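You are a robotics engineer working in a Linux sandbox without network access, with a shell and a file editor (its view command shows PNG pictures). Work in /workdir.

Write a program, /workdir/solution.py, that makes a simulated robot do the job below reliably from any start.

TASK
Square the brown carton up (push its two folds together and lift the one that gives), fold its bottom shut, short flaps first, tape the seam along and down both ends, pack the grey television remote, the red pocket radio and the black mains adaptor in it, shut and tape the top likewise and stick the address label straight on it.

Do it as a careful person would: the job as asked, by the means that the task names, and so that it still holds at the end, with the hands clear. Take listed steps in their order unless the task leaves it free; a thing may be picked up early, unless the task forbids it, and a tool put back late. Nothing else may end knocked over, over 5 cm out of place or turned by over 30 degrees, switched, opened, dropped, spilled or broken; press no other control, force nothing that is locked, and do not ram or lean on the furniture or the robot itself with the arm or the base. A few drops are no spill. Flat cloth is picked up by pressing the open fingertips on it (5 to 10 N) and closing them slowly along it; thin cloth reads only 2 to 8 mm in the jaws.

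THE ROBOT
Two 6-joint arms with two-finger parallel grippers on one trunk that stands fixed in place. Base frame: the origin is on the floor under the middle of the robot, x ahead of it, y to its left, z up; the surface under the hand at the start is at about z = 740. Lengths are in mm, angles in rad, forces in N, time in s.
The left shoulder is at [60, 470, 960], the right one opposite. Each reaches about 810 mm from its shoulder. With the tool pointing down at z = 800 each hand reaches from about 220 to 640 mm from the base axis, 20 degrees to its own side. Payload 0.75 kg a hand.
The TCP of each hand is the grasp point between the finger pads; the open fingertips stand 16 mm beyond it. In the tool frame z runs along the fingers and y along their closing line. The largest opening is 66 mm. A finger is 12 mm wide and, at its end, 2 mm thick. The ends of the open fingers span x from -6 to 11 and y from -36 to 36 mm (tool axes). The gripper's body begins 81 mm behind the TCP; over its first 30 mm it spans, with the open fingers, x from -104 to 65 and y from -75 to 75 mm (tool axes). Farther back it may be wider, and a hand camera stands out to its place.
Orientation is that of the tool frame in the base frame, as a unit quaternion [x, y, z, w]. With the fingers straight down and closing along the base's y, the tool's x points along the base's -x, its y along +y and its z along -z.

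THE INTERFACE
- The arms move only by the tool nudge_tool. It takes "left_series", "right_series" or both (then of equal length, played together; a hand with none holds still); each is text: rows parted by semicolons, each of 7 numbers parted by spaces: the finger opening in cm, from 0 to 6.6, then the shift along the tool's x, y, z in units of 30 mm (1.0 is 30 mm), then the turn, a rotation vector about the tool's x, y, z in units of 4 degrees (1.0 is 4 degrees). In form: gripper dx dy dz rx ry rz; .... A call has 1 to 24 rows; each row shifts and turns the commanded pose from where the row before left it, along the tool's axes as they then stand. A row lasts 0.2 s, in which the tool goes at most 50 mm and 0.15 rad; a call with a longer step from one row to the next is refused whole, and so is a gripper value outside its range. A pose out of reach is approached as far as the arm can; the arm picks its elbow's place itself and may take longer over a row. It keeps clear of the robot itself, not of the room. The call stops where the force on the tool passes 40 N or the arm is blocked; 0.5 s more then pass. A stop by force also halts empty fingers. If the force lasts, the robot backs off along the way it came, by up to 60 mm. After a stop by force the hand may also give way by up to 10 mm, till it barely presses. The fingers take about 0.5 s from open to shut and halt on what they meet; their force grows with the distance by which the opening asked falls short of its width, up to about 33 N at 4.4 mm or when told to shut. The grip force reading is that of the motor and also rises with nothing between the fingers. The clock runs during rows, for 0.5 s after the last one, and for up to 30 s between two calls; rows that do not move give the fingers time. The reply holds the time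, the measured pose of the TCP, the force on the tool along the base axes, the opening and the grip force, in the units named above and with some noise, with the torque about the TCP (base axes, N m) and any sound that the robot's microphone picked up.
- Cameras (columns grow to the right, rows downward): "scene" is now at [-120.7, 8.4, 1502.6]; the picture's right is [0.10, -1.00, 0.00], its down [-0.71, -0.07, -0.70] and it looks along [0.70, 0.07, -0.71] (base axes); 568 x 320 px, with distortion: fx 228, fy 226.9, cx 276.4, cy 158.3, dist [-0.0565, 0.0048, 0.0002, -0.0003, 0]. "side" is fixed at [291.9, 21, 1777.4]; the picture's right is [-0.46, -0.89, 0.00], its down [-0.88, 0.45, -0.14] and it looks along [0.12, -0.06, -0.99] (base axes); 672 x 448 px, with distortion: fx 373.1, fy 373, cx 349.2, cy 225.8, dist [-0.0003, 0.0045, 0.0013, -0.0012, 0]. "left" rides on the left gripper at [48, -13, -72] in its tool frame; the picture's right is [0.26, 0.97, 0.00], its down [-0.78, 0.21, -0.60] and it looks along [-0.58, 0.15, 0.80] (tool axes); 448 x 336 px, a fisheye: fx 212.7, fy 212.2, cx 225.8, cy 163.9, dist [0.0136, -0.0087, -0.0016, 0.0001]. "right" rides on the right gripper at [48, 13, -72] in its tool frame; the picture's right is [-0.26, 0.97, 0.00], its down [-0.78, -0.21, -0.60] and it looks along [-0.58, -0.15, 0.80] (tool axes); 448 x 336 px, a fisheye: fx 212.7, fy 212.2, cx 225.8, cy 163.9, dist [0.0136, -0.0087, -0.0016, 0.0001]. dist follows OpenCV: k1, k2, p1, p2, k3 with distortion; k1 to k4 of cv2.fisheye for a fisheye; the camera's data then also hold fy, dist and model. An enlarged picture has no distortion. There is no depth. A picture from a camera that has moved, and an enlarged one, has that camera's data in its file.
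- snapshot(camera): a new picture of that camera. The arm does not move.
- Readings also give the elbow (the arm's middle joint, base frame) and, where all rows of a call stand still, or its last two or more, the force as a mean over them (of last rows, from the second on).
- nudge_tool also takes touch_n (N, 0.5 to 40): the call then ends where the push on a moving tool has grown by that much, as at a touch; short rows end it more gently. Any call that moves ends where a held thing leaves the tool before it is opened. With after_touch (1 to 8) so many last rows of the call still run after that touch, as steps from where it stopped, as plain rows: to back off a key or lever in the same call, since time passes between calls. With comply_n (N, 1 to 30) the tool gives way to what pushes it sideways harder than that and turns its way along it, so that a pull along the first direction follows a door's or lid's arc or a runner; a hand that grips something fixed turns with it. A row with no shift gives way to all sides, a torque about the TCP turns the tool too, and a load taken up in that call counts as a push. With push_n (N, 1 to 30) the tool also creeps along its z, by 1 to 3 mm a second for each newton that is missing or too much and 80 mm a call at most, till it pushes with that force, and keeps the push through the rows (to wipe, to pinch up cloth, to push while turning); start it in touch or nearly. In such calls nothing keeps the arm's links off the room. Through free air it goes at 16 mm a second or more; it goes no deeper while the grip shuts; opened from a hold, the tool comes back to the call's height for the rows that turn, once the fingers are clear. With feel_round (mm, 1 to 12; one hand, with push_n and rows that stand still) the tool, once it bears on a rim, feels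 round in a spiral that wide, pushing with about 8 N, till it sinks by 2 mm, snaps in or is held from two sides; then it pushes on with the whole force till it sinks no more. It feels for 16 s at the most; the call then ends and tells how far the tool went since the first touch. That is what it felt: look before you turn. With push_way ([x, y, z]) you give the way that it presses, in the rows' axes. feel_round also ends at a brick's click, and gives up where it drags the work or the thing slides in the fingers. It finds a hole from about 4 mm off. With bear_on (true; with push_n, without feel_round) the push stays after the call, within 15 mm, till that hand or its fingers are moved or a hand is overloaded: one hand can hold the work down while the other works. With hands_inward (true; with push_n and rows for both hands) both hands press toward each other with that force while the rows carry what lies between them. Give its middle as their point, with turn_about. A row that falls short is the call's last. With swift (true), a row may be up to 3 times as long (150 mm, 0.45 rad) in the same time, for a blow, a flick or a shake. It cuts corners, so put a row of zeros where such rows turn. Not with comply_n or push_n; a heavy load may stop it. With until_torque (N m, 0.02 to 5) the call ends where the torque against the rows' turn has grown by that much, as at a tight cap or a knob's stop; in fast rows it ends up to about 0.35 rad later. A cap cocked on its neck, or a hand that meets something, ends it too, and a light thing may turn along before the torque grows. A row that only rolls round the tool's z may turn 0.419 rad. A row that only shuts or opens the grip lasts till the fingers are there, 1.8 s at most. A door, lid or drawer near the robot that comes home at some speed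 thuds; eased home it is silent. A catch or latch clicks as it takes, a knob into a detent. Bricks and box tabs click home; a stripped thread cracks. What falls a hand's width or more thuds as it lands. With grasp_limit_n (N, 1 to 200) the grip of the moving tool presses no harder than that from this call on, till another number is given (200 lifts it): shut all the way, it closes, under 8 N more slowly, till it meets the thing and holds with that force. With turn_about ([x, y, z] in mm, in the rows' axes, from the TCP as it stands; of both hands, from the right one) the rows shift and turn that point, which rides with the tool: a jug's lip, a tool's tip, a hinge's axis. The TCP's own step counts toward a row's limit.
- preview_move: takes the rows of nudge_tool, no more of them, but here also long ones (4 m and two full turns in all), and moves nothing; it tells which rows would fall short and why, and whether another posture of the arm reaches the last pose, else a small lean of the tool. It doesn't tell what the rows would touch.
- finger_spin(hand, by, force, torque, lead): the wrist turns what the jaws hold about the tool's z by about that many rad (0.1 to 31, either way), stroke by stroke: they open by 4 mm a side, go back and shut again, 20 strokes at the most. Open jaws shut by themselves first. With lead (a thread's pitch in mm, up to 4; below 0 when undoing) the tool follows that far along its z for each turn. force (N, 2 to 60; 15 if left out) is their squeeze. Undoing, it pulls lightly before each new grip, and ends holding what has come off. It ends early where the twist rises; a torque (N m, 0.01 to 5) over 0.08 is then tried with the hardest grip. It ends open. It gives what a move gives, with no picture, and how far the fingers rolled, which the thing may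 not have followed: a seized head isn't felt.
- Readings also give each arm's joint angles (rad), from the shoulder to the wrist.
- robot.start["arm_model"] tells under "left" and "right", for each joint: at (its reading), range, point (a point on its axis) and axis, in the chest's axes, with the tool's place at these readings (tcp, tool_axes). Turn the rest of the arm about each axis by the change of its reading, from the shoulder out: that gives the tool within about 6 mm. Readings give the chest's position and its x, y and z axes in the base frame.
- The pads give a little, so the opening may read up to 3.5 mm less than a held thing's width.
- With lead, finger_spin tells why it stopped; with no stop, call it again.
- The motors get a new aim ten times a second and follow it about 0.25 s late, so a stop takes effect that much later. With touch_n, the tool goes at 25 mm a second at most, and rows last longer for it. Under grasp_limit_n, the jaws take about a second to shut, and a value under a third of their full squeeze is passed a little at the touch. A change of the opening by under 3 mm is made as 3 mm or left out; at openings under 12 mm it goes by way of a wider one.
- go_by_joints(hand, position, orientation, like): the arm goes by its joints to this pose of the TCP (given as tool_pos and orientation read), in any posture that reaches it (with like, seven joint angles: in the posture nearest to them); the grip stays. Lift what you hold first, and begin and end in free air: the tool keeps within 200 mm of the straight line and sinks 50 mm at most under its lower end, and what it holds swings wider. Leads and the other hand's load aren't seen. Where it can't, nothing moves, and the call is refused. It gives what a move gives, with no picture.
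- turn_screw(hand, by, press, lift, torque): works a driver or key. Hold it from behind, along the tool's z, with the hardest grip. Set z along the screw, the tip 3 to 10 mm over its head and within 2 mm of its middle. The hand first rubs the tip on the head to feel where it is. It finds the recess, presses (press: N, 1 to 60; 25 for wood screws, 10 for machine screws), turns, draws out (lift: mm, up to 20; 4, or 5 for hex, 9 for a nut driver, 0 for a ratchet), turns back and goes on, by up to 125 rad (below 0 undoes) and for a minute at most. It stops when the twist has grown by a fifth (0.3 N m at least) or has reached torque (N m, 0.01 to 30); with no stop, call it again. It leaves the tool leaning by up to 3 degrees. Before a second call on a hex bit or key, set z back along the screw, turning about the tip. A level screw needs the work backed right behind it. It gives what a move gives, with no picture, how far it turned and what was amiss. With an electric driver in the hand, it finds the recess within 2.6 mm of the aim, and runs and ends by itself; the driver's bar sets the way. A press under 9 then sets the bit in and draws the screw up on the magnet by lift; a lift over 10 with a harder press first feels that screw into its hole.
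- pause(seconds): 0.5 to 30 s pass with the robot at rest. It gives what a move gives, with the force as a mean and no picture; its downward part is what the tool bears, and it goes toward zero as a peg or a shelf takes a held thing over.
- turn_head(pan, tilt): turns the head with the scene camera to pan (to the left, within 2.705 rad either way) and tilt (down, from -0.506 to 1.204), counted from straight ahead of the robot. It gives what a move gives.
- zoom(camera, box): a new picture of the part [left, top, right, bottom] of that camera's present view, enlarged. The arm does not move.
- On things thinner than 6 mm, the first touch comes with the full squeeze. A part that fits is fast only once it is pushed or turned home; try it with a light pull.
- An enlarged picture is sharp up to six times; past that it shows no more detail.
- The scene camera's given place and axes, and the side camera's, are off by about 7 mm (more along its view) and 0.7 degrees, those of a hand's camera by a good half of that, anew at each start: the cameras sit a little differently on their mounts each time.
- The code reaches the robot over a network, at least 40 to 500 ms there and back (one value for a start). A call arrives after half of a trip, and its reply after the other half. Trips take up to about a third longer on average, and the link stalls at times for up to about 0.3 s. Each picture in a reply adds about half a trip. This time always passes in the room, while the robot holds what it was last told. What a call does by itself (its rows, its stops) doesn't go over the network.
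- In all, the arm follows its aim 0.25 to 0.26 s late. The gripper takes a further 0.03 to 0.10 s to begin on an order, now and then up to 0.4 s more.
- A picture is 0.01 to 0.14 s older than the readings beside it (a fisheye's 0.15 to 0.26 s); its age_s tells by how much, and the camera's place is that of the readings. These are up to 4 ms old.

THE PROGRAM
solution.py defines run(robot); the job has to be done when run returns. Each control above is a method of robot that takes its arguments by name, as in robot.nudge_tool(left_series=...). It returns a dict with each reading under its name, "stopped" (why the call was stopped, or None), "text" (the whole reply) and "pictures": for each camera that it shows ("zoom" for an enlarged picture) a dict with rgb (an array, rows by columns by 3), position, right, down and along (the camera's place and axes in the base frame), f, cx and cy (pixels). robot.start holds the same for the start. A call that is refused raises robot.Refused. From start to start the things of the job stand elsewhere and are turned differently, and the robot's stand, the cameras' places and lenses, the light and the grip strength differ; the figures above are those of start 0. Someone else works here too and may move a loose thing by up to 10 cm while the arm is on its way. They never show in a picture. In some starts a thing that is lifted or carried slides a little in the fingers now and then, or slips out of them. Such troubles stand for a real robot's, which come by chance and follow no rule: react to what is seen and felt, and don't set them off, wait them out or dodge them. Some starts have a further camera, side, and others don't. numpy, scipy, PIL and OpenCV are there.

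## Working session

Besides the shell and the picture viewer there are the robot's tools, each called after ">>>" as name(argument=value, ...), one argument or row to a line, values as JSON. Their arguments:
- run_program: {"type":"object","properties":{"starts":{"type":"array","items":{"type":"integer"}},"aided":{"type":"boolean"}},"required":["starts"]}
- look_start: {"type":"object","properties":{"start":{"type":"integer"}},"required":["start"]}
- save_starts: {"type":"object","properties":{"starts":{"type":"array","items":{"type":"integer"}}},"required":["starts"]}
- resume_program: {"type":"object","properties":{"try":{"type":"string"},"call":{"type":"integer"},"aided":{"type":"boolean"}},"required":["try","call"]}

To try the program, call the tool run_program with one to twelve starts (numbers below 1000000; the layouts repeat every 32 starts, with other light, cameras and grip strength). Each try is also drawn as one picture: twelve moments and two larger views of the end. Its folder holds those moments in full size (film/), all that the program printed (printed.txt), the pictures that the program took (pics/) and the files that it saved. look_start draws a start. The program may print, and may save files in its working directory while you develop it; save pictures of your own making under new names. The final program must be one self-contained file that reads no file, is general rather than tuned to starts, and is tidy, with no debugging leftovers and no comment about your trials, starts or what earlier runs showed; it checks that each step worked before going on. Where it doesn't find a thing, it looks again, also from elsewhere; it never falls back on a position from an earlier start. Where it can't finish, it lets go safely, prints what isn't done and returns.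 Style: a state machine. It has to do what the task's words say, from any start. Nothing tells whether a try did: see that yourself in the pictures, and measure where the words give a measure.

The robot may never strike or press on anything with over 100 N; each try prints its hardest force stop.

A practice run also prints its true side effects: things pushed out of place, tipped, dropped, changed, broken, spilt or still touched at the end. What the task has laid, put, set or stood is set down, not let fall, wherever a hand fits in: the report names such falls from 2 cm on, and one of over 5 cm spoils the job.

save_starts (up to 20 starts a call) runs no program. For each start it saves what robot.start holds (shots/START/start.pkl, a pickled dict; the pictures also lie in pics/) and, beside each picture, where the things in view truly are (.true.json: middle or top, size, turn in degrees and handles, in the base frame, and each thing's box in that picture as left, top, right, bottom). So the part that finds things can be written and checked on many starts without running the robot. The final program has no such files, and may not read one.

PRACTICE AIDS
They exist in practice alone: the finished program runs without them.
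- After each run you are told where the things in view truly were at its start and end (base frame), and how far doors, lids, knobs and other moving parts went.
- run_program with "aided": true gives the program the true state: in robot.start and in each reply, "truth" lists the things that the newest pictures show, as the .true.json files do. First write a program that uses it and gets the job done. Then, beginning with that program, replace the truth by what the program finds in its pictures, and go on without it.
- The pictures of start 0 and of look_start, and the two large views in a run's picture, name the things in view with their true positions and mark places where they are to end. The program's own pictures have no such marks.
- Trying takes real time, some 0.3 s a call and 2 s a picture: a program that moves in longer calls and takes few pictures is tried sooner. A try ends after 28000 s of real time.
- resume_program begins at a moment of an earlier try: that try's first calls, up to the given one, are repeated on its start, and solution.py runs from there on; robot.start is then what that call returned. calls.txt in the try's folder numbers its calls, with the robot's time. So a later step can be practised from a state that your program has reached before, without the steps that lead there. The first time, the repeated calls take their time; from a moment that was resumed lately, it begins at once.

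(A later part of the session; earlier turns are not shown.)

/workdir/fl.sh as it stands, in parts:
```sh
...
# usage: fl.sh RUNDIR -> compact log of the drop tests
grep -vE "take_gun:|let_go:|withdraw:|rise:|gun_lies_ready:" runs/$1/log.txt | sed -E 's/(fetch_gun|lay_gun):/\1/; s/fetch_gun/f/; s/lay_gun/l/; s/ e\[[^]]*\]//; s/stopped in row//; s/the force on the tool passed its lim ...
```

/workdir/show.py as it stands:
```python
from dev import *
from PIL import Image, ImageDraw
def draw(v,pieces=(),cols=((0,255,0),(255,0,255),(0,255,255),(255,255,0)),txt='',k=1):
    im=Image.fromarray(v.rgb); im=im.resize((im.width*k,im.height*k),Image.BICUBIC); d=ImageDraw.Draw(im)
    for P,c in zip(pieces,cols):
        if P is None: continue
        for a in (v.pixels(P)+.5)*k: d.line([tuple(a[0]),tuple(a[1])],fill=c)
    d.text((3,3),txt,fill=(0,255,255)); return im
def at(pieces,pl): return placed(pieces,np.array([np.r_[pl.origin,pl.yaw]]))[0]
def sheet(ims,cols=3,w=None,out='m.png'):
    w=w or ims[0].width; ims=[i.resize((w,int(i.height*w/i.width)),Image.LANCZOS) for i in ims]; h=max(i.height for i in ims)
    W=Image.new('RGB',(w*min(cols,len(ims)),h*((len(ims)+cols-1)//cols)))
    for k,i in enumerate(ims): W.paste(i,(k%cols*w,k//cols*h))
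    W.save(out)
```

```bash
cd /workdir && cat src/a_base.py | sed -n 1,420p
```

```text
"""Squares, folds, tapes, packs, closes and labels a carton with two arms. Lengths in mm, base frame."""
import collections
import functools
import itertools

import cv2
import numpy as np
from scipy.spatial.transform import Rotation

# ---------------------------------------------------------------- geometry

DEG = np.pi / 180
X, Y, Z = np.eye(3)
TABLE = 740.0
HANDS = ('left', 'right')


class Trouble(Exception):
    """A step did not work out."""


def require(fact, complaint):
    if not fact:
        raise Trouble(complaint)


def unit(v):
    return np.asarray(v, float) / np.linalg.norm(v)


def sind(a):
    return np.sin(a * DEG)


def cosd(a):
    return np.cos(a * DEG)


def rot(axis, degrees):
    return Rotation.from_rotvec(unit(axis) * degrees * DEG).as_matrix()


def heading(degrees):
    return np.array([cosd(degrees), sind(degrees), 0.0])


def azimuth(v):
    return np.arctan2(v[1], v[0]) / DEG


def wrap(a, period=360):
    return (a + period / 2) % period - period / 2


def at_height(p, z):
    return np.array([p[0], p[1], z], float)


def frame(z, y):
    """Tool axes with the fingers along z, closing as nearly as possible along y."""
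    z = unit(z)
    y = unit(y - z * (y @ z))
    return np.stack([np.cross(y, z), y, z], 1)


def leaning(towards, tilt, closing):
    """Tool axes with the fingers down, their tips leading by tilt degrees in a level direction."""
    return frame(-Z * cosd(tilt) + towards * sind(tilt), closing)


def by_tip(tip, axes):
    """The tool pose that puts the fingertips' end at a point."""
    return tip - 16 * axes[:, 2], axes


# ---------------------------------------------------------------- kinematics

UPPER, FORE, TOOL, BEND = 305.9, 300.0, 200.0, 0.1974
LIMITS = np.array([[-3.05, 3.05], [-1.81, 1.22], [0.035, 3.10], [-3.05, 3.05], [-1.83, 2.19], [-3.05, 3.05]])
SHOULDER = {'left': np.array([60.0, 470, 960]), 'right': np.array([60.0, -470, 960])}
SENSE = {'left': np.array([-1.0, 1, 1, -1, 1, -1]), 'right': np.ones(6)}
STIFFNESS = np.array([250.0, 250, 300, 150, 150, 150])
FLANGE = np.array([[0.0, 0, 1], [0, 1, 0], [-1, 0, 0]])
PARK = {'left': np.array([0.25, -0.3, 1.85, 0, 1.55, 0.25]), 'right': np.array([-0.25, -0.3, 1.85, 0, 1.55, -0.25])}


def rx(a):
    c, s = np.cos(a), np.sin(a)
    return np.array([[1, 0, 0], [0, c, -s], [0, s, c]])


def ry(a):
    c, s = np.cos(a), np.sin(a)
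    return np.array([[c, 0, s], [0, 1, 0], [-s, 0, c]])


def rz(a):
    c, s = np.cos(a), np.sin(a)
    return np.array([[c, -s, 0], [s, c, 0], [0, 0, 1]])


def links(hand, q):
    """Elbow, wrist, tool point and tool axes at these joint angles."""
    q = q * SENSE[hand]
    waist = rz(q[0])
    elbow = SHOULDER[hand] + waist @ ry(q[1] + BEND) @ Z * UPPER
    fore = waist @ ry(q[1] + q[2] - np.pi / 2)
    wrist = elbow + fore @ X * FORE
    axes = fore @ rx(q[3]) @ ry(q[4]) @ rx(q[5]) @ FLANGE
    return elbow, wrist, wrist + axes[:, 2] * TOOL, axes


def forward(hand, q):
    return links(hand, q)[2:]


def postures(hand, p, axes, spare=2.0):
    """All joint angles that reach a tool pose with some stretch to spare."""
    w = p - axes[:, 2] * TOOL - SHOULDER[hand]
    d = np.linalg.norm(w)
    if not 40 < d < UPPER + FORE - spare:
        return []
    q0 = np.arctan2(w[1], w[0])
    q1 = np.arctan2(np.hypot(w[0], w[1]), w[2]) - np.arccos((UPPER**2 + d * d - FORE**2) / (2 * UPPER * d)) - BEND
    q2 = np.pi - np.arccos((UPPER**2 + FORE**2 - d * d) / (2 * UPPER * FORE)) + BEND
    m = (rz(q0) @ ry(q1 + q2 - np.pi / 2)).T @ axes @ FLANGE.T
    found = [np.array([q0, q1, q2, np.arctan2(s * m[1, 0], -s * m[2, 0]), s * np.arccos(np.clip(m[0, 0], -1, 1)),
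                       np.arctan2(s * m[0, 1], s * m[0, 2])]) * SENSE[hand] for s in (1, -1)]
    return [q for q in found if np.all(q > LIMITS[:, 0]) and np.all(q < LIMITS[:, 1])]


def reaches(hand, poses, spare=8):
    return all(postures(hand, *pose, spare) for pose in poses)


def solve(hand, p, axes, near=None):
    found = postures(hand, p, axes)
    if not found:
        raise Trouble('the %s hand does not reach %s' % (hand, np.round(p)))
    return min(found, key=lambda q: abs(q[3]) - 0.8 * np.sign(q[4]) if near is None else abs(q - near).sum())


def straight(hand, q, goals, speed=150, spin=40):
    """Joint angles, one set a row, along straight lines through the goal poses."""
    p, axes = forward(hand, q)
    path = []
    for goal, goal_axes in goals:
        turn = Rotation.from_matrix(axes.T @ goal_axes).as_rotvec()
        rows = max(1, int(np.ceil(5 * max(np.linalg.norm(goal - p) / speed, np.linalg.norm(turn) / DEG / spin) - 1e-6)))
        for k in np.arange(1, rows + 1) / rows:
            step = solve(hand, p + (goal - p) * k, axes @ Rotation.from_rotvec(turn * k).as_matrix(), q)
            if abs(step - q).max() > 1.3:
                raise Trouble('the %s wrist cannot follow to %s' % (hand, np.round(goal)))
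            q = step
            path.append(q)
        p, axes = goal, goal_axes
    return path


def swing(start, end):
    rows = max(2, int(np.ceil((abs(end - start) / [0.09, 0.09, 0.11, 0.15, 0.13, 0.15]).max())))
    return [start + (end - start) * k / rows for k in range(1, rows + 1)]


def divided(rows):
    """The steps from each row of {hand: joint angles} to the next, none longer than the robot takes."""
    steps = []
    for start, end in zip(rows, rows[1:]):
        parts = 1
        for h in start:
            (p0, a0), (p1, a1) = forward(h, start[h]), forward(h, end[h])
            turn = Rotation.from_matrix(a0.T @ a1).magnitude()
            parts = max(parts, int(np.ceil(max(np.linalg.norm(p1 - p0) / 47, abs(end[h] - start[h]).max() / 0.2, turn / 0.145))))
        steps += [{h: start[h] + (end[h] - start[h]) * k / parts for h in start} for k in range(1, parts + 1)]
    return steps


def lead(hand, q, way):
    """How far the motors' aim must be ahead of joints that turn this way, against friction and the arm's weight."""
    elbow, wrist, p = [(v - SHOULDER[hand])[:2] / 1000 for v in links(hand, q)[:3]]
    load = (0.5 * elbow + 0.9 * wrist + 0.6 * p) @ unit(wrist)
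    friction = np.array([3.0, 10 + 9 * load, 8.0, 4.5, 4.0, 4.0])
    return (friction * way + [0, -5.6 - 22.3 * load, -3.7, 0, 0, 0]) / 1000


def tip_of(pose):
    return pose[0] + 16 * pose[1][:, 2]


# ---------------------------------------------------------------- arms

class Arms:
    """Moves the arms in true coordinates, given the joints' offsets.

    aim is where a hand is meant to be and sent is what its motors were told. The two differ by the offsets, by the
    lead against friction and by a bias, which makes up for the error that is left or presses on something.
    """

    def __init__(self, robot):
        self.robot = robot
        self.reply = robot.start
        self.offset = {h: np.zeros(6) for h in HANDS}
        self.opening = dict.fromkeys(HANDS, 66.0)
        self.sent, self.aim, self.way, self.bias = {}, {}, {}, {}
        self.adrift = set(HANDS)
        self.sounds = ''
        self.held = None
        for h in HANDS:
            self.halted(h)

    def halted(self, hand):
        """After a stop the motors aim at where the hand is."""
        self.sent[hand], self.aim[hand] = self.read(hand), self.joints(hand)
        self.way[hand], self.bias[hand] = np.zeros(6), np.zeros(6)

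    def call(self, control, **arguments):
        try:
            reply = getattr(self.robot, control)(**arguments)
        except self.robot.Refused as refusal:
            raise Trouble('%s was refused: %s' % (control, refusal))
        if 'left_tool_pos' in reply:
            self.reply = reply
        self.sounds += ''.join(line for line in reply['text'].splitlines() if line.startswith('heard'))
        return reply

    def heard(self, sound):
        """Whether this was heard since the last time of asking."""
        sounds, self.sounds = self.sounds, ''
        return sound in sounds

    def read(self, hand):
        return np.delete(np.array(self.reply[hand + '_joint angles'], float), 2)

    def joints(self, hand):
        return self.read(hand) + self.offset[hand]

    def pose(self, hand):
        return forward(hand, self.joints(hand))

    def tip(self, hand):
        return tip_of(self.pose(hand))

    def stretch(self, hand):
        return np.linalg.norm(links(hand, self.joints(hand))[1] - SHOULDER[hand])

    def target(self, hand):
        return forward(hand, self.aim[hand])

    def width(self, hand):
        return self.reply[hand + '_width']

    def play(self, paths, grips=None, steady=False, bias=None):
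        """Runs joint paths together. The bias fades to the given one, or to none, unless steady."""
        rows = max(map(len, paths.values()))
        told = [{} for _ in range(rows)]
        for h, path in paths.items():
            final = self.bias[h] if steady else (bias or {}).get(h, np.zeros(6))
            for i in range(rows):
                q = path[min(i, len(path) - 1)]
                self.way[h] = np.clip(self.way[h] + (q - self.aim[h]) / 0.004, -1, 1)
                self.aim[h] = q
                fade = min(1, (i + 1) / min(rows, 3))
                told[i][h] = q - self.offset[h] + lead(h, q, self.way[h]) + self.bias[h] + (final - self.bias[h]) * fade
            self.bias[h] = final
        self.opening.update(grips or {})
        self.send(told)

    def send(self, told):
        """Sends rows of {hand: joint angles}. Friction alone can trip a stop, most of all in a stretched arm, so it goes on."""
        stops = 0
        while stops < (6 if any(self.stretch(h) > 525 for h in told[0]) else 2):
            steps = divided([{h: self.sent[h] for h in told[0]}] + told)
            for first in range(0, len(steps), 24):
                batch = steps[first:first + 24]
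                series = {h + '_series': self.series(h, [step[h] for step in batch]) for h in told[0]}
                stopped = self.call('nudge_tool', **series)['stopped']
                if stopped:
                    break
                self.sent.update(batch[-1])
            else:
                if all(np.linalg.norm(forward(h, self.sent[h])[0] - forward(h, self.read(h))[0]) < 60 for h in told[0]):
                    return
                stopped, stops = 'held up', 6
            self.sent = {h: self.read(h) for h in HANDS}
            self.adrift.update(HANDS)
            stops += 1 if 'left the tool' not in stopped else 6 if self.held else 0.4
            told = steps[first + np.argmin([sum(abs(q - self.sent[h]).sum() for h, q in step.items()) for step in batch]):]
        for h in HANDS:
            self.halted(h)
        raise Trouble('the arm was ' + stopped)

    def series(self, hand, path):
        p, axes = forward(hand, self.sent[hand])
        rows = []
        for q in path:
            p1, axes1 = forward(hand, q)
            step = np.r_[axes.T @ (p1 - p) / 30, Rotation.from_matrix(axes.T @ axes1).as_rotvec() / DEG / 4]
            rows.append('%.2f ' % (self.opening[hand] / 10) + ' '.join('%.5f' % v for v in step))
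            p, axes = p1, axes1
        return ';'.join(rows)

    def move(self, goals, grips=None, speed=150, spin=35, **options):
        """Straight lines through {hand: poses}. Lists of equal length keep in step."""
        legs = {h: [] for h in goals}
        for i in range(max(map(len, goals.values()))):
            leg = {h: straight(h, legs[h][-1] if legs[h] else self.aim[h], [g[min(i, len(g) - 1)]], speed, spin)
                   for h, g in goals.items()}
            rows = max(map(len, leg.values()))
            for h, path in leg.items():
                known = np.array([legs[h][-1] if legs[h] else self.aim[h]] + path)
                when = np.arange(1, rows + 1) / rows * len(path)
                legs[h] += list(np.stack([np.interp(when, np.arange(len(known)), column) for column in known.T], 1))
        self.play(legs, grips, **options)

    def go(self, hand, *goals, grip=None, **options):
        self.move({hand: goals}, None if grip is None else {hand: grip}, **options)

    def shift(self, hand, by, **options):
        p, axes = self.target(hand)
        self.go(hand, (p + by, axes), **options)

    def fly(self, goals, grips=None):
        """Joint moves through free air to {hand: pose}."""
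        self.play({h: swing(self.aim[h], solve(h, *pose)) for h, pose in goals.items()}, grips)

    def creep(self, goals, grips=None, speed=60):
        """Goes from where the hands really are through {hand: poses}, so that the error so far is made up for."""
        for h in goals:
            self.aim[h] = self.joints(h)
            self.bias[h] = self.sent[h] - self.read(h) - lead(h, self.aim[h], self.way[h])
        self.move(goals, grips, speed=speed, steady=True)

    def settle(self, *hands, within=2.0, tries=2):
        wanted = {h: self.target(h) for h in hands}
        for _ in range(tries):
            off = {h: [pose] for h, pose in wanted.items() if np.linalg.norm(self.pose(h)[0] - pose[0]) > within}
            if off:
                self.creep(off)

    def press(self, forces):
        """Leans on what the fingertips touch with about {hand: force in N}, for as long as the moves are steady."""
        bias = {}
        for h, force in forces.items():
            q = self.aim[h] = self.joints(h)
            torque = np.array([(tip_of(forward(h, q + step)) - self.tip(h)) @ force for step in np.eye(6) / 1000])
            self.way[h] = np.clip(self.way[h] + torque, -1, 1)
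            bias[h] = torque / STIFFNESS
        self.play({h: [self.aim[h]] * 3 for h in forces}, bias=bias)

    def grip(self, hand, opening, rows=3):
        self.play({hand: [self.aim[hand]] * rows}, {hand: opening}, steady=True)

    def parked(self, hand):
        return np.allclose(self.aim[hand], PARK[hand], atol=0.1)

    def park(self, *hands):
        """Swings open hands out of the way. The first time, a move to a given pose makes the motors' aim known."""
        hands = hands or HANDS
        self.play({h: swing(self.aim[h], PARK[h]) for h in hands}, dict.fromkeys(hands, 66))
        for h in self.adrift.intersection(hands):
            sent = PARK[h] - self.offset[h]
            p, axes = forward(h, sent)
            self.call('go_by_joints', hand=h, position=p.tolist(), orientation=Rotation.from_matrix(axes).as_quat().tolist(),
                      like=np.insert(sent, 2, 0).tolist())
            self.halted(h)
            self.sent[h], self.aim[h] = sent, PARK[h]
            self.adrift.remove(h)
```

```bash
cd /workdir && sed -n 315,582p src/e_job.py
```

```text
        if hand == 'right':
            return by_tip(tip, leaning(box.v, 35, box.u))
        axes = self.holder(box)
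        return by_tip(tip + 30 * axes[:, 1] - 20 * box.u, axes)

    @staticmethod
    def stretch(box):
        """By how many degrees more the left hand has to lean to reach a carton that stands far from it."""
        return np.clip((np.linalg.norm((box.origin - SHOULDER['left'])[:2]) - 735) / 2.5, 0, 11)

    def holder(self, box):
        """The left hand's axes for work on the carton's lid."""
        towards = heading(box.yaw - 55)
        return leaning(towards, 40 + self.stretch(box), np.cross(Z, towards))

    def fold_long(self):
        """Both hands fold the long flaps at once. The left then holds them down, a finger on each."""
        arms, box = self.arms, self.box

        def both(*steps):
            return {h: [self.beside_flap(box, h, *step) for step in steps] for h in HANDS}

        first = -40 if self.upright else 0
        clear = {h: poses[0] for h, poses in both((first, 35)).items()}
        arms.fly({h: (p + 50 * Z, axes) for h, (p, axes) in clear.items()}, {'left': 60, 'right': 50})
        arms.move(both((first, 35), (first, 12)))
        for angle in range(first + 20, 81, 20):
            arms.creep(both((angle - 10,), (angle,)), speed=70)
        arms.creep({'left': [self.beside_flap(box, 'left', 82)], 'right': [self.beside_flap(box, 'right', 94)]})
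        for up in 12, 5:
            arms.creep({'left': [by_tip(box.at(-52, -2, up), self.holder(box))]})
        arms.press({'left': -14 * Z})
        require(abs(arms.tip('left')[2] - box.origin[2] - 4) < 18, 'the long flaps are not held down')
        arms.shift('right', 60 * Z - 40 * box.v)
        arms.park('right')
        return 'check_lid'

    def check_lid(self):
        """Sees how far the folding has pushed the carton. The left hand hides much, so small turns count only in part."""
        before = self.box
        box = self.find_box(shut=True)
        (along, across, _), turn = before.local(box.origin), box.yaw - before.yaw
        if abs(across) < 20 and abs(turn) < 7:
            self.box = Place(before.at(along, np.clip(across, -3, 6)), before.yaw + np.clip(turn, -1.2, 1.2))
        require(not flap_raised(self.eyes.look(box.origin, 420), self.box), 'a long flap has sprung up')
        return 'take_gun'

    # ------------------------------------------------------------ taping

    def gun_way(self, place):
        """Tool poses from the gun lying in a place to the gun hanging nose down just over the table."""
        poses, lying = [], place.at(*ROLL_TO_ROLLER)
        for part in np.linspace(0, 1, 13):
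            axes = rot(Z, place.yaw + (-95 - place.yaw) * part) @ rot(Y, 90 * part)
            roller = lying + (np.array([self.site.origin[0] + 55, min(-440, self.box.origin[1] - 240), 0]) - lying) * part
            height = TABLE + 30 * cosd(90 * part) + ROLLER * sind(90 * part) + 25 * max(0, part - 0.6)
            poses.append((at_height(roller, height) + axes @ GUN_GRIP, axes @ GUN_TO_TOOL))
        return poses

    def gun_lies_ready(self):
        """Whether the gun lies on its side plate, within reach and with room for the hand."""
        try:
            gun = self.eyes.find('gun')
        except Trouble:
            return False
        room = self.box.distance(gun.grid((-90, 0), (-25, 0)), 2 * HALF_LONG, 2 * HALF_WIDE)
        return room > 70 and abs(gun.yaw - self.gun_home.yaw) < 40 and reaches('right', self.gun_way(gun))

    def fetch_gun(self):
        """Lifts a fallen gun by its handle's end, so that it swings nose down in the jaws, and takes it to its place."""
        if self.gun_lies_ready():
            return 'check_tape'
        self.setbacks['fetches'] += 1
        require(self.setbacks['fetches'] < 8, 'the gun cannot be laid ready')
        arms, shoulder = self.arms, SHOULDER['right']
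        guess = Place(at_height(self.box.at(130, -160), TABLE), 0)
        gun = self.eyes.search('fallen gun', fit_fallen_gun, guess, 560, 0.52, (220,), self.eyes.look_twice)
        require(self.box.local(gun.origin)[0] > -HALF_LONG, 'the gun is not on the bench')
        roll, end = gun.rest[0], gun.at(*at_rest(gun.rest, HANDLE_END))
        end[2] = max(end[2], TABLE + 21)
        bearing = azimuth(end - shoulder)
        turn = np.clip(wrap(gun.yaw + roll // 180 * 180 - bearing), -160, 160)
        room = self.box.distance(end[None], 2 * HALF_LONG, 2 * HALF_WIDE)
        aside = rot(np.cross(Z, end - self.box.at(np.clip(self.box.local(end)[0], -60, 60))), np.clip(62 - room / 2, 0, 35))

        def over(p, lean=np.eye(3)):
            """The fingers point down, but for the lean and for what the arm's reach asks."""
            axes = [lean @ rot(Z, azimuth(p - shoulder)) @ rot(Y, -tilt) @ frame(-Z, heading(90 + turn)) for tilt in range(0, 51, 10)]
            return p, max(axes, key=lambda option: reaches('right', [(p, option)], 20))

        top = at_height(end, TABLE + 325)
        sweep = azimuth(self.gun_home.origin - shoulder) - bearing
        way = [shoulder + rot(Z, part * sweep) @ (top - shoulder) for part in (0, 0.3, 0.6)] + [at_height(self.gun_home.origin, top[2])]
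        arms.fly({'right': over(at_height(end, 1020))}, {'right': 66})
        arms.go('right', over(end + 50 * aside @ Z, aside))
        arms.creep({'right': [over(end, aside)]})
        arms.grip('right', 0, rows=4)
        self.check_hold('right', 'gun', HANDLE_DEPTH if roll % 180 else HANDLE)
        arms.held, self.put_back = 'right', functools.partial(self.lay_gun, 0.6 * (roll % 180))
        arms.go('right', *map(over, way), speed=100)
        self.put_back()
        return 'fetch_gun'

    def lay_gun(self, roll):
        """Draws the hanging gun back over its nose till it lies. One that is gripped by its sides is then rolled over."""
        arms, home = self.arms, Place(at_height(self.gun_home.at(0, HANDLE_END[1]), TABLE), self.gun_home.yaw)
        way = [(home.at(along, 0, up), leaning(home.u, tilt, home.v))
               for along, up, tilt in ((0, 325, 0), (100, 296, 35), (-30, 266, 35), (-100, 245, 20), (-158, 205, 0), (-158, 32, 0))]
        arms.fly({'right': way[0]})
        arms.go('right', *way[1:], speed=80)
        axes = rot(home.u, roll) @ way[-1][1]
        arms.go('right', (way[-1][0] + roll / 5 * Z, axes))
        arms.held = None
        arms.grip('right', 64)
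        arms.shift('right', 20 * Z - 60 * axes[:, 2])
        arms.shift('right', 120 * Z + 50 * home.u)
        arms.park('right')

    def take_gun(self):
        arms = self.arms
        if arms.parked('left') or not self.gun_lies_ready():
            self.let_go(HANDS)
            return 'fetch_gun'
        p, axes = self.gun_way(self.eyes.seen['gun'])[0]
        arms.fly({'right': (p + 90 * Z, axes)}, {'right': 66})
        arms.shift('right', -30 * Z)
        gun = self.eyes.confirm('gun', 'right')
        if not self.gun_out and np.linalg.norm(gun.origin - self.gun_home.origin) > 32:
            self.gun_home = gun
        way = self.gun_way(gun)
        arms.go('right', (way[0][0] + 30 * Z, way[0][1]))
        arms.creep({'right': [way[0]]})
        arms.grip('right', 0, rows=4)
        self.check_hold('right', 'gun', HANDLE)
        arms.held, self.put_back, self.gun_out = 'right', self.return_gun, True
        arms.go('right', *way[1:])
        arms.shift('right', 220 * Z)
        self.check_hold('right', 'gun', HANDLE)
        return 'tape'

    def check_hold(self, hand, name, width):
        if abs(self.arms.width(hand) + 1.5 - width) > 7:
            self.arms.held = None
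            raise Trouble('the %s is not in the jaws' % name)

    def tape(self):
        """Rolls the tape up the far end, along the seam and down the near end, and cuts it there."""
        gun = Gun(self.arms, Place(self.box.at(up=CARD), self.box.yaw))
        for _ in range(2):
            self.arms.go('right', *[gun.pose(OUT + 28, 80, 5)] * 2)
            require(self.sight_roller(gun), 'the roller is not to be seen')
        self.tape_far_end(gun)
        self.sight_roller(gun)
        self.tape_seam(gun)
        self.tape_near_end(gun)
        self.strips[self.upright] += 1
        return 'return_gun'

    def sight_roller(self, gun):
        """Sees how far the gun has turned in the jaws."""
        reckoned = Place(gun.roller(), gun.lid.yaw)
        places = reckoned.grid(np.arange(-6, 15), np.arange(-44, 45))
        scores = SHAPES['roller'].match(self.eyes.look(reckoned.origin, 240), np.insert(places, 3, reckoned.yaw, 1), 1.2)
        print('roller', reckoned.local(places[scores.argmax()]).round(), round(scores.max(), 2))
        if scores.max() > 0.7:
            gun.droop += reckoned.local(places[scores.argmax()])[1] / -GUN_GRIP[0] / DEG
        return scores.max() > 0.7

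    def tape_far_end(self, gun):
        self.arms.go('right', gun.pose(OUT + 22, -35, 5))
        self.arms.creep({'right': [gun.pose(OUT + 12, -48, 5)]})
        gun.bear(OUT + 2, -48, 5, gun.lid.u, 1.8, 24)
        gun.lid = Place(gun.lid.at(gun.where()[0] + 1 - OUT), gun.lid.yaw)
        for up in -48, -36, -24, -13:
            gun.wring(OUT - 4, up, 5, gun.lid.u, 0.2)
        gun.twist = 0
        gun.roll((OUT + 3, -10, 5), (OUT + 3, 16, 5), *[(OUT - 8, 32, 5)] * 3)

    def tape_seam(self, gun):
        """Halfway along, the left hand gives way and takes hold again behind the roller."""
        arms, lid, axes = self.arms, gun.lid, self.holder(self.box)
        gun.plan((102, 28, 15), (35, -8, 12), (-55, -8, -35), (-112, -8, -35), (-OUT - 14, -7, -58), (-OUT, -54, -58))
        for along in 99, 89, 79:
            gun.roll((along, 28, 15))
            top = gun.bear(along, 4, 15, Z, 6, 24)[1]
            if gun.where()[0] < along + 7:
                break
            gun.roll((gun.where()[0] + 3, 28, 15))
        require(abs(gun.where()[1] - 10) < 14, 'the roller is not on the lid')
        top = gun.bear(55, top, 15, Z, 6, 6)[1]
        gun.roll((35, top, 12))
        self.check_hold('right', 'gun', HANDLE)
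        arms.shift('left', 45 * Z)
        arms.go('left', by_tip(lid.at(25, 58, 45), axes), by_tip(lid.at(25, 58, 14), axes), grip=20)
        arms.creep({'left': [by_tip(lid.at(25, 58, 2), axes)]})
        arms.press({'left': -16 * Z})
        gun.roll((-15, top, -15))
        top = gun.bear(-55, top, -35, Z, 5.5, 10)[1]
        top = gun.bear(-102, top, -35, Z, 5.5, 6)[1]
        felt = Place(lid.at(up=np.clip(gun.where()[1] - 9, -9, 6)), lid.yaw)
        gun.roll((-112, top, -35))
        gun.lid = felt
        gun.roll((-114, 18, -45), (-OUT - 6, 16, -54), (-OUT - 10, -7, -58))

    def tape_near_end(self, gun):
        arms = self.arms
        arms.creep({'right': [gun.pose(-OUT - 6, -8, -58)]})
        for up in -8, -23, -38, -54:
            gun.wring(4 - OUT, up, -58, -gun.lid.u, 0.06)
        arms.heard('snap')
        for lean in -48, -40, -33, -26:
            gun.roll((4 - OUT, -54, lean))
            if arms.heard('snap'):
                break
        gun.twist = 0
        gun.roll((-OUT - 14, -50, lean))
        arms.shift('right', 110 * Z)

    def return_gun(self):
        arms = self.arms
        way = self.gun_way(self.gun_home)[::-1]
        p, axes = way[0]
        if not arms.parked('left'):
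            self.rise('left', 70)
            arms.park('left')
        along, across, up = self.box.local(Gun(arms, self.box).roller())
        if np.hypot(along, across) < 200:
            self.rise('right', 75 - up)
            arms.go('right', (p + (self.box.origin[2] + 65 - TABLE) * Z, axes))
        arms.go('right', (p + 15 * Z, axes))
        arms.creep({'right': way[:1]})
        arms.go('right', *way[1:], steady=True)
        arms.held, self.gun_out = None, False
        arms.grip('right', 66, rows=4)
        arms.shift('right', 90 * Z)
        arms.park('right')
        return 'check_tape'

    def check_tape(self):
        """Looks at the seam and the near end from the head, and at the far end from the right hand.

        Glare can hide a spot of tape, so a seam that has been gone over again may show a small gap.
        """
        self.flaps[2:] = 53, 53
        sprung = fit_open_box(self.eyes.look(self.box.origin, 560), self.box, 110, self.flaps)
        if sprung.score > 0.5:
            self.box = sprung
        box = self.find_box(shut=True)
        front, back = self.eyes.look(box.origin, 380), self.eyes.glance(box.at(HALF_LONG), 130 * box.u - 60 * box.v)
        near, far = ([(end * HALF_LONG, -down) for down in range(12, 41, 7)] for end in (-1, 1))
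        seam, *ends = front.taped(box, SEAM), front.taped(box, near), back.taped(box, far)
        print('covered', round(seam, 2), *ends)
        if min(seam, *ends) > np.clip(1.04 - 0.1 * self.strips[self.upright], 0.7, 0.94):
            self.steps_done = 4 if self.upright else 2
            return 'take_label' if self.upright else 'turn_over'
        self.setbacks['tapes', self.upright] += 1
        require(self.setbacks['tapes', self.upright] < 7, 'the tape does not stick')
        if seam < 0.6 and sprung.score > 0.55 and max(sprung.flaps[2:]) < 70:
            self.box = sprung
            self.centred_box()
        return 'fold_long'

    # ------------------------------------------------------------ turning over and packing

    def turn_over(self):
        """The hands press the long walls between them. The left is the pivot, while the right rolls the carton over."""
        arms, box = self.arms, self.box
        self.choose_site(-195, -7)
```

```bash
cd /workdir && cat src/d_eyes.py; sed -n 388,414p runs/089_start219/log.txt | cut -c1-200
```

```text
# ---------------------------------------------------------------- finding things

# Postures in which the hand cameras see the bench from many sides, with the wrists turned in many ways.
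SURVEY = {'left': [[0.75, 0.69, 0.86, 0.07, 1.81, -0.43], [0.82, 0.71, 0.84, -0.33, 1.86, -0.97],
                   [0.12, -0.15, 2.07, 0.88, 1.42, -0.94], [0.16, -0.06, 2.2, 0.81, 0.98, -1.67],
                   [0.48, -0.3, 2.12, -0.25, 0.37, -2.18], [1.39, -0.41, 2.36, -1.02, 1.37, -0.13],
                   [1.2, 0.07, 1.9, -0.4, 1.04, 0.42]],
          'right': [[1.29, 0.09, 2.05, -0.71, 1.47, 0.67], [0.82, 0.65, 1.23, -0.66, 1.76, -0.77],
                    [-0.07, 0.18, 1.79, 0.27, 1.25, -1.79], [-0.36, -0.63, 2.7, 0.74, 0.8, -1.98],
                    [0.89, -1.07, 2.67, -0.88, 1.11, -1.15], [-0.28, -0.41, 2.06, 0.37, 1.68, -0.62],
                    [0.71, -0.39, 2.55, 0.93, 0.39, -0.2]]}
# The height at which each thing is looked for, how far it may be turned and how wide a close picture of it is.
SOUGHT = {'remote': (TABLE, 180, 300), 'radio': (TABLE, 180, 300), 'adaptor': (TABLE, 180, 300), 'label': (815, 30, 260),
          'gun': (770, 60, 480), 'flat carton': (TABLE, 30, 480)}
BENCH = (640, -300, 830), (600, 10, 770), (380, 20, 750), (400, -330, 750)


class Eyes:
    """Takes pictures and finds the things in them."""

    def __init__(self, arms):
        self.arms = arms
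        self.errors = dict(left=np.zeros(12), right=np.zeros(12), scene=np.zeros(6))
        self.scene = None
        self.seen = {}

    def snapshot(self, camera):
        picture = self.arms.call('snapshot', camera=camera)['pictures'][camera]
        return View(picture, camera, self.arms.read(camera) if camera in HANDS else None).correct(self.errors)

    def look(self, point, size):
        """An enlarged scene picture that is about size mm wide and high at a point."""
        scene = self.scene
        half = size / 2 * scene.focal / ((point - scene.position) @ scene.axes[:, 2])
        middle = scene.pixels(np.array(point, float))
        box = np.clip(np.r_[middle - half, middle + half], 0, np.tile(scene.rgb.shape[1::-1], 2))
        picture = self.arms.call('zoom', camera='scene', box=[int(side) for side in box])['pictures']['zoom']
        return View(picture, 'scene').correct(self.errors)

    def look_twice(self, point, size):
        """The enlarged scene picture together with one from the right side."""
        return Views(self.look(point, size), self.glance(point, 215 * heading(-75), 28))

    def calibrate(self):
        """Finds the joints' offsets and the cameras' true places from pictures of the bench."""
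        arms, views = self.arms, []
        arms.call('turn_head', pan=-0.25, tilt=0.85)
        for postures_ in zip(*SURVEY.values()):
            paths = {h: swing(arms.aim[h], np.array(q)) for h, q in zip(HANDS, postures_)}
            arms.play({h: path + path[-1:] * 2 for h, path in paths.items()}, dict.fromkeys(HANDS, 66))
            views += [self.snapshot(h) for h in HANDS]
        arms.park()
        self.scene = self.snapshot('scene')
        views += [self.look(point, 480) for point in BENCH]
        errors, meeting = camera_errors(views)
        require(meeting > 400, 'the pictures do not agree')
        self.errors = errors
        self.scene.correct(errors)
        for h in HANDS:
            arms.aim[h] = arms.aim[h] + errors[h][6:] - arms.offset[h]
            arms.offset[h] = errors[h][6:]

    def glance(self, point, side=None, lean=0):
        """A picture of a point from the right hand, held above it and to one side, its fingers leaning towards the point."""
        arms = self.arms
        outward = unit(at_height(point - SHOULDER['right'], 0))
        side = -170 * outward if side is None else side
        stands = [at_height(point + side - back * outward, 1030) for back in range(0, 200, 20)]
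        fingers = [rot(np.cross(outward, Z), tilt) @ rot(np.cross(Z, side), lean) @ -Z for tilt in (0, 12, 24)]
        poses = [(p, frame(z, np.cross(point - p, z))) for p in stands for z in fingers]
        arms.fly({'right': max(poses, key=lambda pose: reaches('right', [pose]))})
        arms.grip('right', 66, rows=2)
        view = self.snapshot('right')
        arms.park('right')
        return view

    def search(self, name, fit, guess, size, least, spans=(40, 140), look=None):
        """Looks for a thing near the guess, then farther from it, and then from the right hand if that is free."""
        look = look or self.look
        for reach in spans:
            place = fit(look(guess.origin, size + 2 * max(0, reach - 40)), guess, reach)
            if reach > 40:
                place = fit(look(place.origin, size), place, 20)
            if place.score > least:
                return place
        if self.arms.parked('right'):
            place = fit(self.glance(guess.origin), guess, spans[-1])
        require(place.score > least, 'the %s is not to be seen' % name)
        return place

    def find(self, name):
        """Where a thing lies: looked for where it was last seen, and else all over the bench."""
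        height, turn, size = SOUGHT[name]
        shape = SHAPES[name]
        whole = 420 if shape.shades else 150
        guess, spans = (self.seen[name], (40, whole)) if name in self.seen else (Place([470, -230, height], 0), (whole,))
        place = self.search(name, lambda *where: shape.locate(*where, turn), guess, size, 0.76 if shape.shades else 0.5, spans)
        self.seen[name] = Place(place.origin, wrap(place.yaw, 180)) if name in ITEMS else place
        return self.seen[name]

    def shifted(self, name, by, least):
        """Whether a thing is no longer where it was last seen."""
        guess = self.seen[name]
        place = SHAPES[name].locate(self.look(guess.origin, SOUGHT[name][2]), guess, by, 2)
        return place.score < least

    def confirm(self, name, hand):
        """Where a thing lies by the camera of the hand that is about to take it."""
        self.arms.grip(hand, 66, rows=1)
        guess = self.seen[name]
        place = SHAPES[name].locate(self.snapshot(hand), guess, 30, 180 if name in ITEMS else 15)
        place = Place(place.origin, guess.yaw + wrap(place.yaw - guess.yaw, 180), score=place.score)
        still = np.linalg.norm(place.origin - guess.origin) < 14 and abs(place.yaw - guess.yaw) < 10
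        require(place.score > 0.62 and still, 'the %s has been moved' % name)
        return place
== pack call 400 t 719
  #401 see open carton (1) [361 -182] y-11 s0.62 [-2 4 2 -27]
  #402 see radio (1) [332 -383] y180 s0.84
#403 pick:730 |R[322 -433 947] e[-0 -1 2] F[12 0 3] w66
#404 pick:731 |R[332 -382 861] e[-1 1 1] F[2 -0 6] w66
#405 pick:732 |R[331 -383 859] e[-1 1 -1] F[2 -0 6] w66
  #406 see radio (1) [336 -385] y0 s0.83
#407 pick:733 |R[335 -383 786] e[-1 2 1] F[4 2 7] w66
#408 pick:734 |R[337 -387 785] e[1 -1 -0] F[3 4 6] w66
#409 pick:734 |R[336 -386 784] e[-0 -1 -1] F[4 0 2] w66
#410 pick:735 |R[335 -384 747] e[-0 1 0] F[4 2 6] w66
#411 pick:738 |R[335 -384 747] e[-1 1 -0] F[2 2 6] w0
  #411 >> pack: the radio is not in the jaws
#412 let_go:59 |L[323 400 1054] e[-6 -1 -1] F[2 -1 0] w66
#413 withdraw:72 |R[334 -384 746] e[-2 1 -1] F[-2 1 0] w14
#414 rise:81 |R[334 -384 1023] e[-2 1 2] F[1 -0 -7] w14
#415 let_go:59 |R[329 -536 1053] e[-0 3 -1] F[-10 4 -9] w66
== pack call 415 t 740
  #416 see open carton (1) [345 -179] y-11 s0.60 [-18 -16 2 -30]
#420 pack:664 |R[171 -434 1014] e[0 1 0] F[7 1 5] w66
#421 pack:664 |R[169 -434 1014] e[-1 1 -0] F[8 -0 3] w66
#423 pack:664 |R[327 -536 1054] e[-2 2 -1] F[-9 3 -6] w66
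  #423 see radio (4)
  #423 >> pack: the radio is not to be seen
#424 let_go:59 |L[323 400 1054] e[-6 -1 -0] F[1 -0 -0] w66
#425 let_go:59 |R[328 -537 1054] e[-1 1 -1] F[-8 3 -6] w66
== pack call 425 t 752
```

```bash
cd /workdir && for s in 202 204 217 218 197; do echo "--- $s"; grep -E '>>|STOP' runs/089_start$s/log.txt | sed -E 's/stopped in row [0-9]+ //; s/: the held thing left.*/ left/; s/the force on the tool passed its limit at/force/' | cut -c1-110 | tr -s ' ' | tr '\n' '|'; echo; done
```

```text
--- 202
 #113 STOP (right hand) left| #137 STOP (right hand) left| #175 >> roller [14. 15. 0.] 0.85| #177 >> roller [-6. 1. 0.] 0.85| #194 >> roller [10. 12. 0.] 0.53| #247 >> covered 0.1 0.0 1.0| #278 >> roller [ 2. 13. 0.] 0.9| #280 >> roller [1. 1. 0.] 0.89| #297 >> roller [14. 7. 0.] 0.59| #349 >> covered 0.9 0.0 1.0| #380 >> roller [ 3. 19. 0.] 0.9| #382 >> roller [4. 2. 0.] 0.88| #400 >> roller [14. 7. 0.] 0.58| #450 >> covered 0.9 1.0 1.0| #493 STOP (right hand) left| #493 >> pack: the arm was (right hand) left| #578 >> stowed remote [ 4. 37. 0.] 0 0.83| #586 >> pack: the adaptor has been moved| #628 >> stowed adaptor [ 1. -25. 0.] -1 0.73| #648 >> stowed radio [ 0. -12. 30.] -89 0.74| #667 STOP (right hand) left| #691 STOP (right hand) left| #738 >> roller [-1. 12. 0.] 0.85| #740 >> roller [-0. 1. 0.] 0.84| #755 >> roller [11. 9. 0.] 0.8| #806 >> covered 0.95 1.0 1.0|
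--- 204
 #101 STOP (right hand) left| #158 STOP (right hand) left| #158 >> take_gun: the arm was (right hand) left| #172 STOP (right hand) left| #172 >> take_gun: the arm was (right hand) left| #224 >> covered 0.19 0.0 0.0| #256 >> roller [ 2. 13. 0.] 0.89| #258 >> roller [3. 1. 0.] 0.89| #277 >> roller [3. 5. 0.] 0.52| #328 >> covered 1.0 1.0 1.0| #396 >> stowed remote [ 2. 36. 0.] 1 0.77| #451 >> stowed adaptor [ -0. -23. 0.] -1 0.77| #471 >> stowed radio [ 0. -11. 30.] -91 0.75| #549 >> roller [ 1. 16. 0.] 0.81| #551 >> roller [1. 1. 0.] 0.88| #568 >> roller [3. 7. 0.] 0.67| #617 >> covered 1.0 0.2 1.0| #649 >> roller [ 4. 32. 0.] 0.83| #651 >> roller [2. 1. 0.] 0.87| #668 >> roller [5. 1. 0.] 0.61| #720 >> covered 1.0 0.2 1.0| #752 >> roller [ 6. 42. 0.] 0.8| #754 >> roller [0. 1. 0.] 0.83| #773 >> roller [ 1. -2. 0.] 0.57| #826 >> covered 1.0 0.2 1.0| #858 >> roller [14. 43. 0.] 0.59| #858 >> tape: the roller is not to be seen| #885 >> covered 1.0 0.2 1.0| #917 >> roller [13. 44. 0.] 0.52| #917 >> tape: the roller is not to be seen| #944 >> covered 1.0 0.2 1.0| #975 heard: thud / STOP (right hand) left| #975 >> tape: the arm was (right hand) left| #1008 STOP (right hand): force 40 N (the reading| #1009 STOP (right hand): force 40 N (the reading| #1010 STOP (right hand): force 40 N (the reading| #1011 STOP (right hand): force 40 N (the reading| #1012 STOP (right hand): force 40 N (the reading| #1015 STOP (right hand) left| #1015 >> fetch_gun: the arm was (right hand) left| #1019 STOP (right hand) left| #1019 >> letting go: the arm was (right hand) left| #1047 STOP (right hand): force 40 N (the reading| #1049 >> fetch_gun: the gun is not in the jaws|
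--- 217
 #157 >> roller [6. 5. 0.] 0.89| #159 >> roller [ 7. -0. 0.] 0.87| #175 >> roller [12. 13. 0.] 0.65| #226 >> covered 0.29 0.0 1.0| #258 >> roller [7. 6. 0.] 0.88| #260 >> roller [7. 1. 0.] 0.87| #277 >> roller [14. 12. 0.] 0.68| #327 >> covered 0.43 0.4 1.0| #357 >> roller [5. 6. 0.] 0.88| #359 >> roller [ 5. -0. 0.] 0.87| #374 >> roller [14. 9. 0.] 0.65| #424 >> covered 0.52 1.0 1.0| #454 >> roller [4. 5. 0.] 0.87| #456 >> roller [ 5. -0. 0.] 0.87| #472 >> roller [13. 12. 0.] 0.63| #522 >> covered 1.0 1.0 1.0| #609 >> stowed remote [ 3. 36. 0.] 0 0.8| #648 >> stowed adaptor [ 2. -24. 0.] -1 0.82| #669 >> stowed radio [ -1. -13. 30.] -90 0.74| #747 >> roller [3. 5. 0.] 0.87| #749 >> roller [3. 1. 0.] 0.86| #766 >> roller [10. 12. 0.] 0.82| #814 >> covered 1.0 1.0 1.0|
--- 218
 #101 STOP (right hand) left| #161 >> roller [ 4. 20. 0.] 0.87| #163 >> roller [3. 1. 0.] 0.89| #181 >> roller [13. 4. 0.] 0.57| #232 >> covered 0.86 1.0 1.0| #250 >> check_lid: a long flap has sprung up| #253 >> letting go: the arm was held up| #268 >> covered 0.9 1.0 1.0| #299 >> roller [ 3. 15. 0.] 0.89| #301 >> roller [4. 2. 0.] 0.87| #317 >> roller [2. 5. 0.] 0.56| #367 >> covered 0.9 1.0 1.0| #473 >> stowed remote [-2. 38. 0.] 0 0.76| #513 >> stowed adaptor [ -1. -25. 0.] 0 0.81| #533 >> stowed radio [-1. -6. 30.] -89 0.71| #611 >> roller [ 5. 15. 0.] 0.86| #613 >> roller [6. 1. 0.] 0.88| #629 >> roller [7. 6. 0.] 0.85| #680 >> covered 0.86 1.0 1.0| #712 >> roller [ 2. 35. 0.] 0.83| #714 >> roller [ 1. -0. 0.] 0.86| #732 >> roller [4. 0. 0.] 0.68| #781 >> covered 0.86 1.0 1.0|
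--- 197
 #113 STOP (right hand) left| #181 >> roller [ 2. 11. 0.] 0.88| #183 >> roller [4. 0. 0.] 0.85| #199 >> roller [6. 7. 0.] 0.62| #251 >> covered 1.0 1.0 1.0| #341 >> stowed remote [ 2. 37. 0.] 1 0.88| #380 >> stowed adaptor [ -5. -26. 0.] 0 0.79| #401 >> stowed radio [41. 64. 30.] -68 0.54| #494 >> roller [3. 9. 0.] 0.85| #496 >> roller [4. 1. 0.] 0.84| #512 >> roller [9. 7. 0.] 0.83| #563 >> covered 1.0 1.0 1.0|
```

```bash
cd /workdir && cat t16.py; grep -n "def taped" -A32 src/c_vision.py; grep -n "class Gun" -A110 src/b_things.py
```

```text
from show import *
ims=[]
for d in data(sys.argv[1]):
    if len(d['views'])<2: continue
    box=Place(d['box']['origin'],d['box']['yaw']); front,back=d['views'][-2:]
    if back.camera!='right': continue
    s=lambda v,sp:''.join('#' if v.taped(box,[p]) else '.' for p in sp)
    print(d['file'][9:20],d['upright']*1,'far',s(back,[(HALF_LONG,-k) for k in range(58,3,-6)]),'lid',s(front,[(a,CARD) for a in range(108,-109,-6)]),'near',s(front,[(-HALF_LONG,-k) for k in range(4,60,6)]))
    if len(sys.argv)<3: continue
    A,C=np.meshgrid(np.arange(125,-126,-1.),np.arange(50,-51,-1.),indexing='ij')
    def rect(v,P): uv=v.pixels(P).astype(np.float32); return cv2.remap(v.rgb,uv[...,0],uv[...,1],cv2.INTER_LINEAR)
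    lid=rect(front,box.origin+A[...,None]*box.u+C[...,None]*box.v+CARD*Z)
    D,C=np.meshgrid(np.arange(0,80.),np.arange(50,-51,-1.),indexing='ij')
    near=rect(front,box.at(-HALF_LONG)-D[...,None]*Z+C[...,None]*box.v); far=rect(back,box.at(HALF_LONG)-D[...,None]*Z+C[...,None]*box.v)[::-1]
    im=Image.fromarray(np.vstack([far,lid,near])); ImageDraw.Draw(im).text((3,3),d['file'][9:20],fill=(0,255,255)); ims.append(im)
if ims: sheet(ims,13,101)
62:    def taped(self, box, spots):
63-        """The share of spots (along, up) on the carton's middle line that are redder than the card either side, or shine."""
64-        image = np.log(cv2.GaussianBlur(self.rgb, (0, 0), 0.8) + 5.0)
65-        middle, *sides = (np.array([self.sample(image, box.grid([along], acrosses, up)).mean(0) for along, up in spots])
66-                          for acrosses in ((-12, -6, 6, 12), (-36, -40, -44), (36, 40, 44)))
67-        gain = middle - sides
68-        return np.mean(((gain[..., 0] - gain.min(2) > 0.07) | (gain.max(2) > 0.05)).all(0))
69-
70-    def edges(self, pieces, blur):
71-        """From 0 to 1, how clearly an edge runs along each straight piece, given by its two ends."""
72-        if blur not in self.slopes:
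73-            fine = cv2.resize(np.log(self.rgb.astype(np.float32) + 25), None, fx=2, fy=2, interpolation=cv2.INTER_CUBIC)
74-            fine = cv2.GaussianBlur(fine, (0, 0), 2 * blur)
75-            slope = np.stack(np.gradient(fine, axis=(1, 0)), 2) * 5 * np.hypot(blur, 0.8)
76-            self.slopes[blur] = np.pad(slope[1:-1, 1:-1], ((1, 1), (1, 1), (0, 0), (0, 0)))
77-        slope = self.slopes[blur]
78-        ends = (2 * self.pixels(pieces) + 1).astype(np.float32)
79-        run = ends[..., 1, :] - ends[..., 0, :]
80-        mean = 0
81-        for part in 0.1, 0.3, 0.5, 0.7, 0.9:
82-            spot = np.clip((ends[..., 0, :] + part * run).astype(int), 0, np.array(slope.shape[1::-1]) - 1)
83-            mean = mean + slope[spot[..., 1], spot[..., 0]] / 5
84-        run = (run / (np.linalg.norm(run, axis=-1, keepdims=True) + 1e-6))[..., None]
85-        across = np.linalg.norm(mean[..., 0, :] * run[..., 1, :] - mean[..., 1, :] * run[..., 0, :], axis=-1)
86-        along = np.linalg.norm((mean * run).sum(-2), axis=-1)
87-        strength = np.maximum(0, across - along)
88-        return np.where(abs(mean).any((-1, -2)), strength / (strength + 0.15), 0.4)
89-
90-
91-class Views:
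92-    """Several pictures, taken as one. They are blurred a little, since cameras never agree exactly."""
93-
94-    def __init__(self, *views):
61:class Gun:
62-    """The tape gun in the right hand. Its axes run to its nose, to its roll and along its roller.
63-
64-    It is worked nose down, by the roller's place along the lid and up from it, and by how far the nose leans towards
65-    the robot. droop is how far it has turned in the jaws, and twist how far the wrist is wrung against it.
66-    """
67-
68-    def __init__(self, arms, lid):
69-        self.arms, self.lid = arms, lid
70-        self.droop = self.twist = 0.0
71-        self.righting = 8
72-
73-    def axes(self, lean):
74-        return rot(self.lid.v, lean) @ np.stack([-Z, self.lid.u, -self.lid.v], 1)
75-
76-    def hold(self):
77-        return rot(Y, -self.droop) @ GUN_TO_TOOL @ rot(Z, self.twist)
78-
79-    def pose(self, along, up, lean):
80-        """The wrist makes up for so much of the droop as righting says. As the gun leans back, its roller veers to the right."""
81-        axes = self.axes(lean) @ rot(Y, max(0, self.droop - self.righting))
82-        return self.lid.at(along, np.interp(lean, (-35, 12), (8, -1.5)), up) + axes @ GUN_GRIP, axes @ self.hold()
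83-
84-    def plan(self, *steps):
85-        """Rights the gun no more than lets the wrist follow through these steps, also when it is wrung."""
86-        for self.righting in 6, 3, 0, -3, -6, -9:
87-            try:
88-                path = straight('right', self.arms.aim['right'], [self.pose(*step) for step in steps])
89-            except Trouble:
90-                continue
91-            if max(abs(q[3]) for q in path) < 2.9:
92-                return
93-
94-    def roller(self):
95-        p, axes = self.arms.pose('right')
96-        return p - axes @ self.hold().T @ GUN_GRIP
97-
98-    def where(self):
99-        return self.lid.local(self.roller())[::2]
100-
101-    def roll(self, *steps):
102-        self.arms.go('right', *[self.pose(*step) for step in steps], speed=50, spin=25, steady=True)
103-
104-    def lever(self, lean, normal):
105-        return np.cross(normal, self.axes(lean) @ GUN_GRIP) @ self.arms.pose('right')[1][:, 2]
106-
107-    def bearing(self, lean, normal):
108-        """The force with which a surface bears the roller, from the torque on the wrist less the gun's weight."""
109-        weight = np.cross(self.axes(lean) @ GUN_MASS, -GUN_WEIGHT * Z)
110-        torque = 1000 * np.array(self.arms.reply['right_wrist_torque']) - weight
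111-        return torque @ self.arms.pose('right')[1][:, 2] / self.lever(lean, normal)
112-
113-    def bear(self, along, up, lean, normal, force, most):
114-        """Rolls to a spot and pushes on into the surface till the roller bears with that force. Gives the new spot."""
115-        spot, way = np.array([along, up], float), -np.array([normal @ self.lid.u, normal @ Z])
116-        self.roll((*spot, lean))
117-        for _ in range(6):
118-            step = min(8, most, 3 * (force - self.bearing(lean, normal)))
119-            if step < 1.5:
120-                break
121-            spot, most = spot + step * way, most - step
122-            self.roll((*spot, lean))
123-        return spot
124-
125-    def wring(self, along, up, lean, normal, slip):
126-        """Rolls to a spot on a wall and presses there by turning the wrist, since the gun gives in the jaws."""
127-        self.roll((along, up, lean))
128-        for _ in range(8):
129-            step = min(5, 25 - abs(self.twist), 1 + 2.5 * (TAPE_FORCE - self.bearing(lean, normal)))
130-            if step < 1.2:
131-                break
132-            self.twist -= step * np.sign(self.lever(lean, normal))
133-            self.droop += step * slip
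134-            self.roll((along, up, lean))
```

```bash
cd /workdir && python3 t16.py '089_start2[01][2478]/data/*_after-check_tape' 1 | tail -30
```

```text
202/data/24 0 far ########## lid #####................................ near ..........
202/data/34 0 far ########## lid ########################...########.. near ..........
202/data/45 0 far ########## lid #######################....#########. near ########..
202/data/80 1 far ########## lid ###########################...####### near ##########
204/data/32 0 far .######### lid ##################################### near ##########
204/data/61 1 far ########## lid ##################################### near #.....####
204/data/72 1 far ########## lid ##################################### near #.....####
204/data/82 1 far ########## lid ##################################### near #.....####
204/data/88 1 far ########## lid ##################################### near #.....####
204/data/94 1 far ########## lid ##################################### near #.....####
207/data/23 0 far ########## lid ###############################.##### near ##########
207/data/54 1 far ########## lid #############################........ near ##########
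207/data/64 1 far ########## lid ##################################### near ##########
217/data/32 0 far ########## lid ################..................... near ####......
217/data/42 0 far ########## lid ###################.................. near #######...
217/data/52 0 far ########## lid ##################################### near #######...
217/data/81 1 far ########## lid ##################################### near ##########
218/data/23 0 far ########## lid ###########################....#####. near ##########
218/data/26 0 far ########## lid ##########################....####### near ##########
218/data/36 0 far ########## lid ##########################....####### near ##########
218/data/68 1 far ########## lid ###########################....###### near ##########
218/data/78 1 far ########## lid ##########################.....#####. near ##########
```

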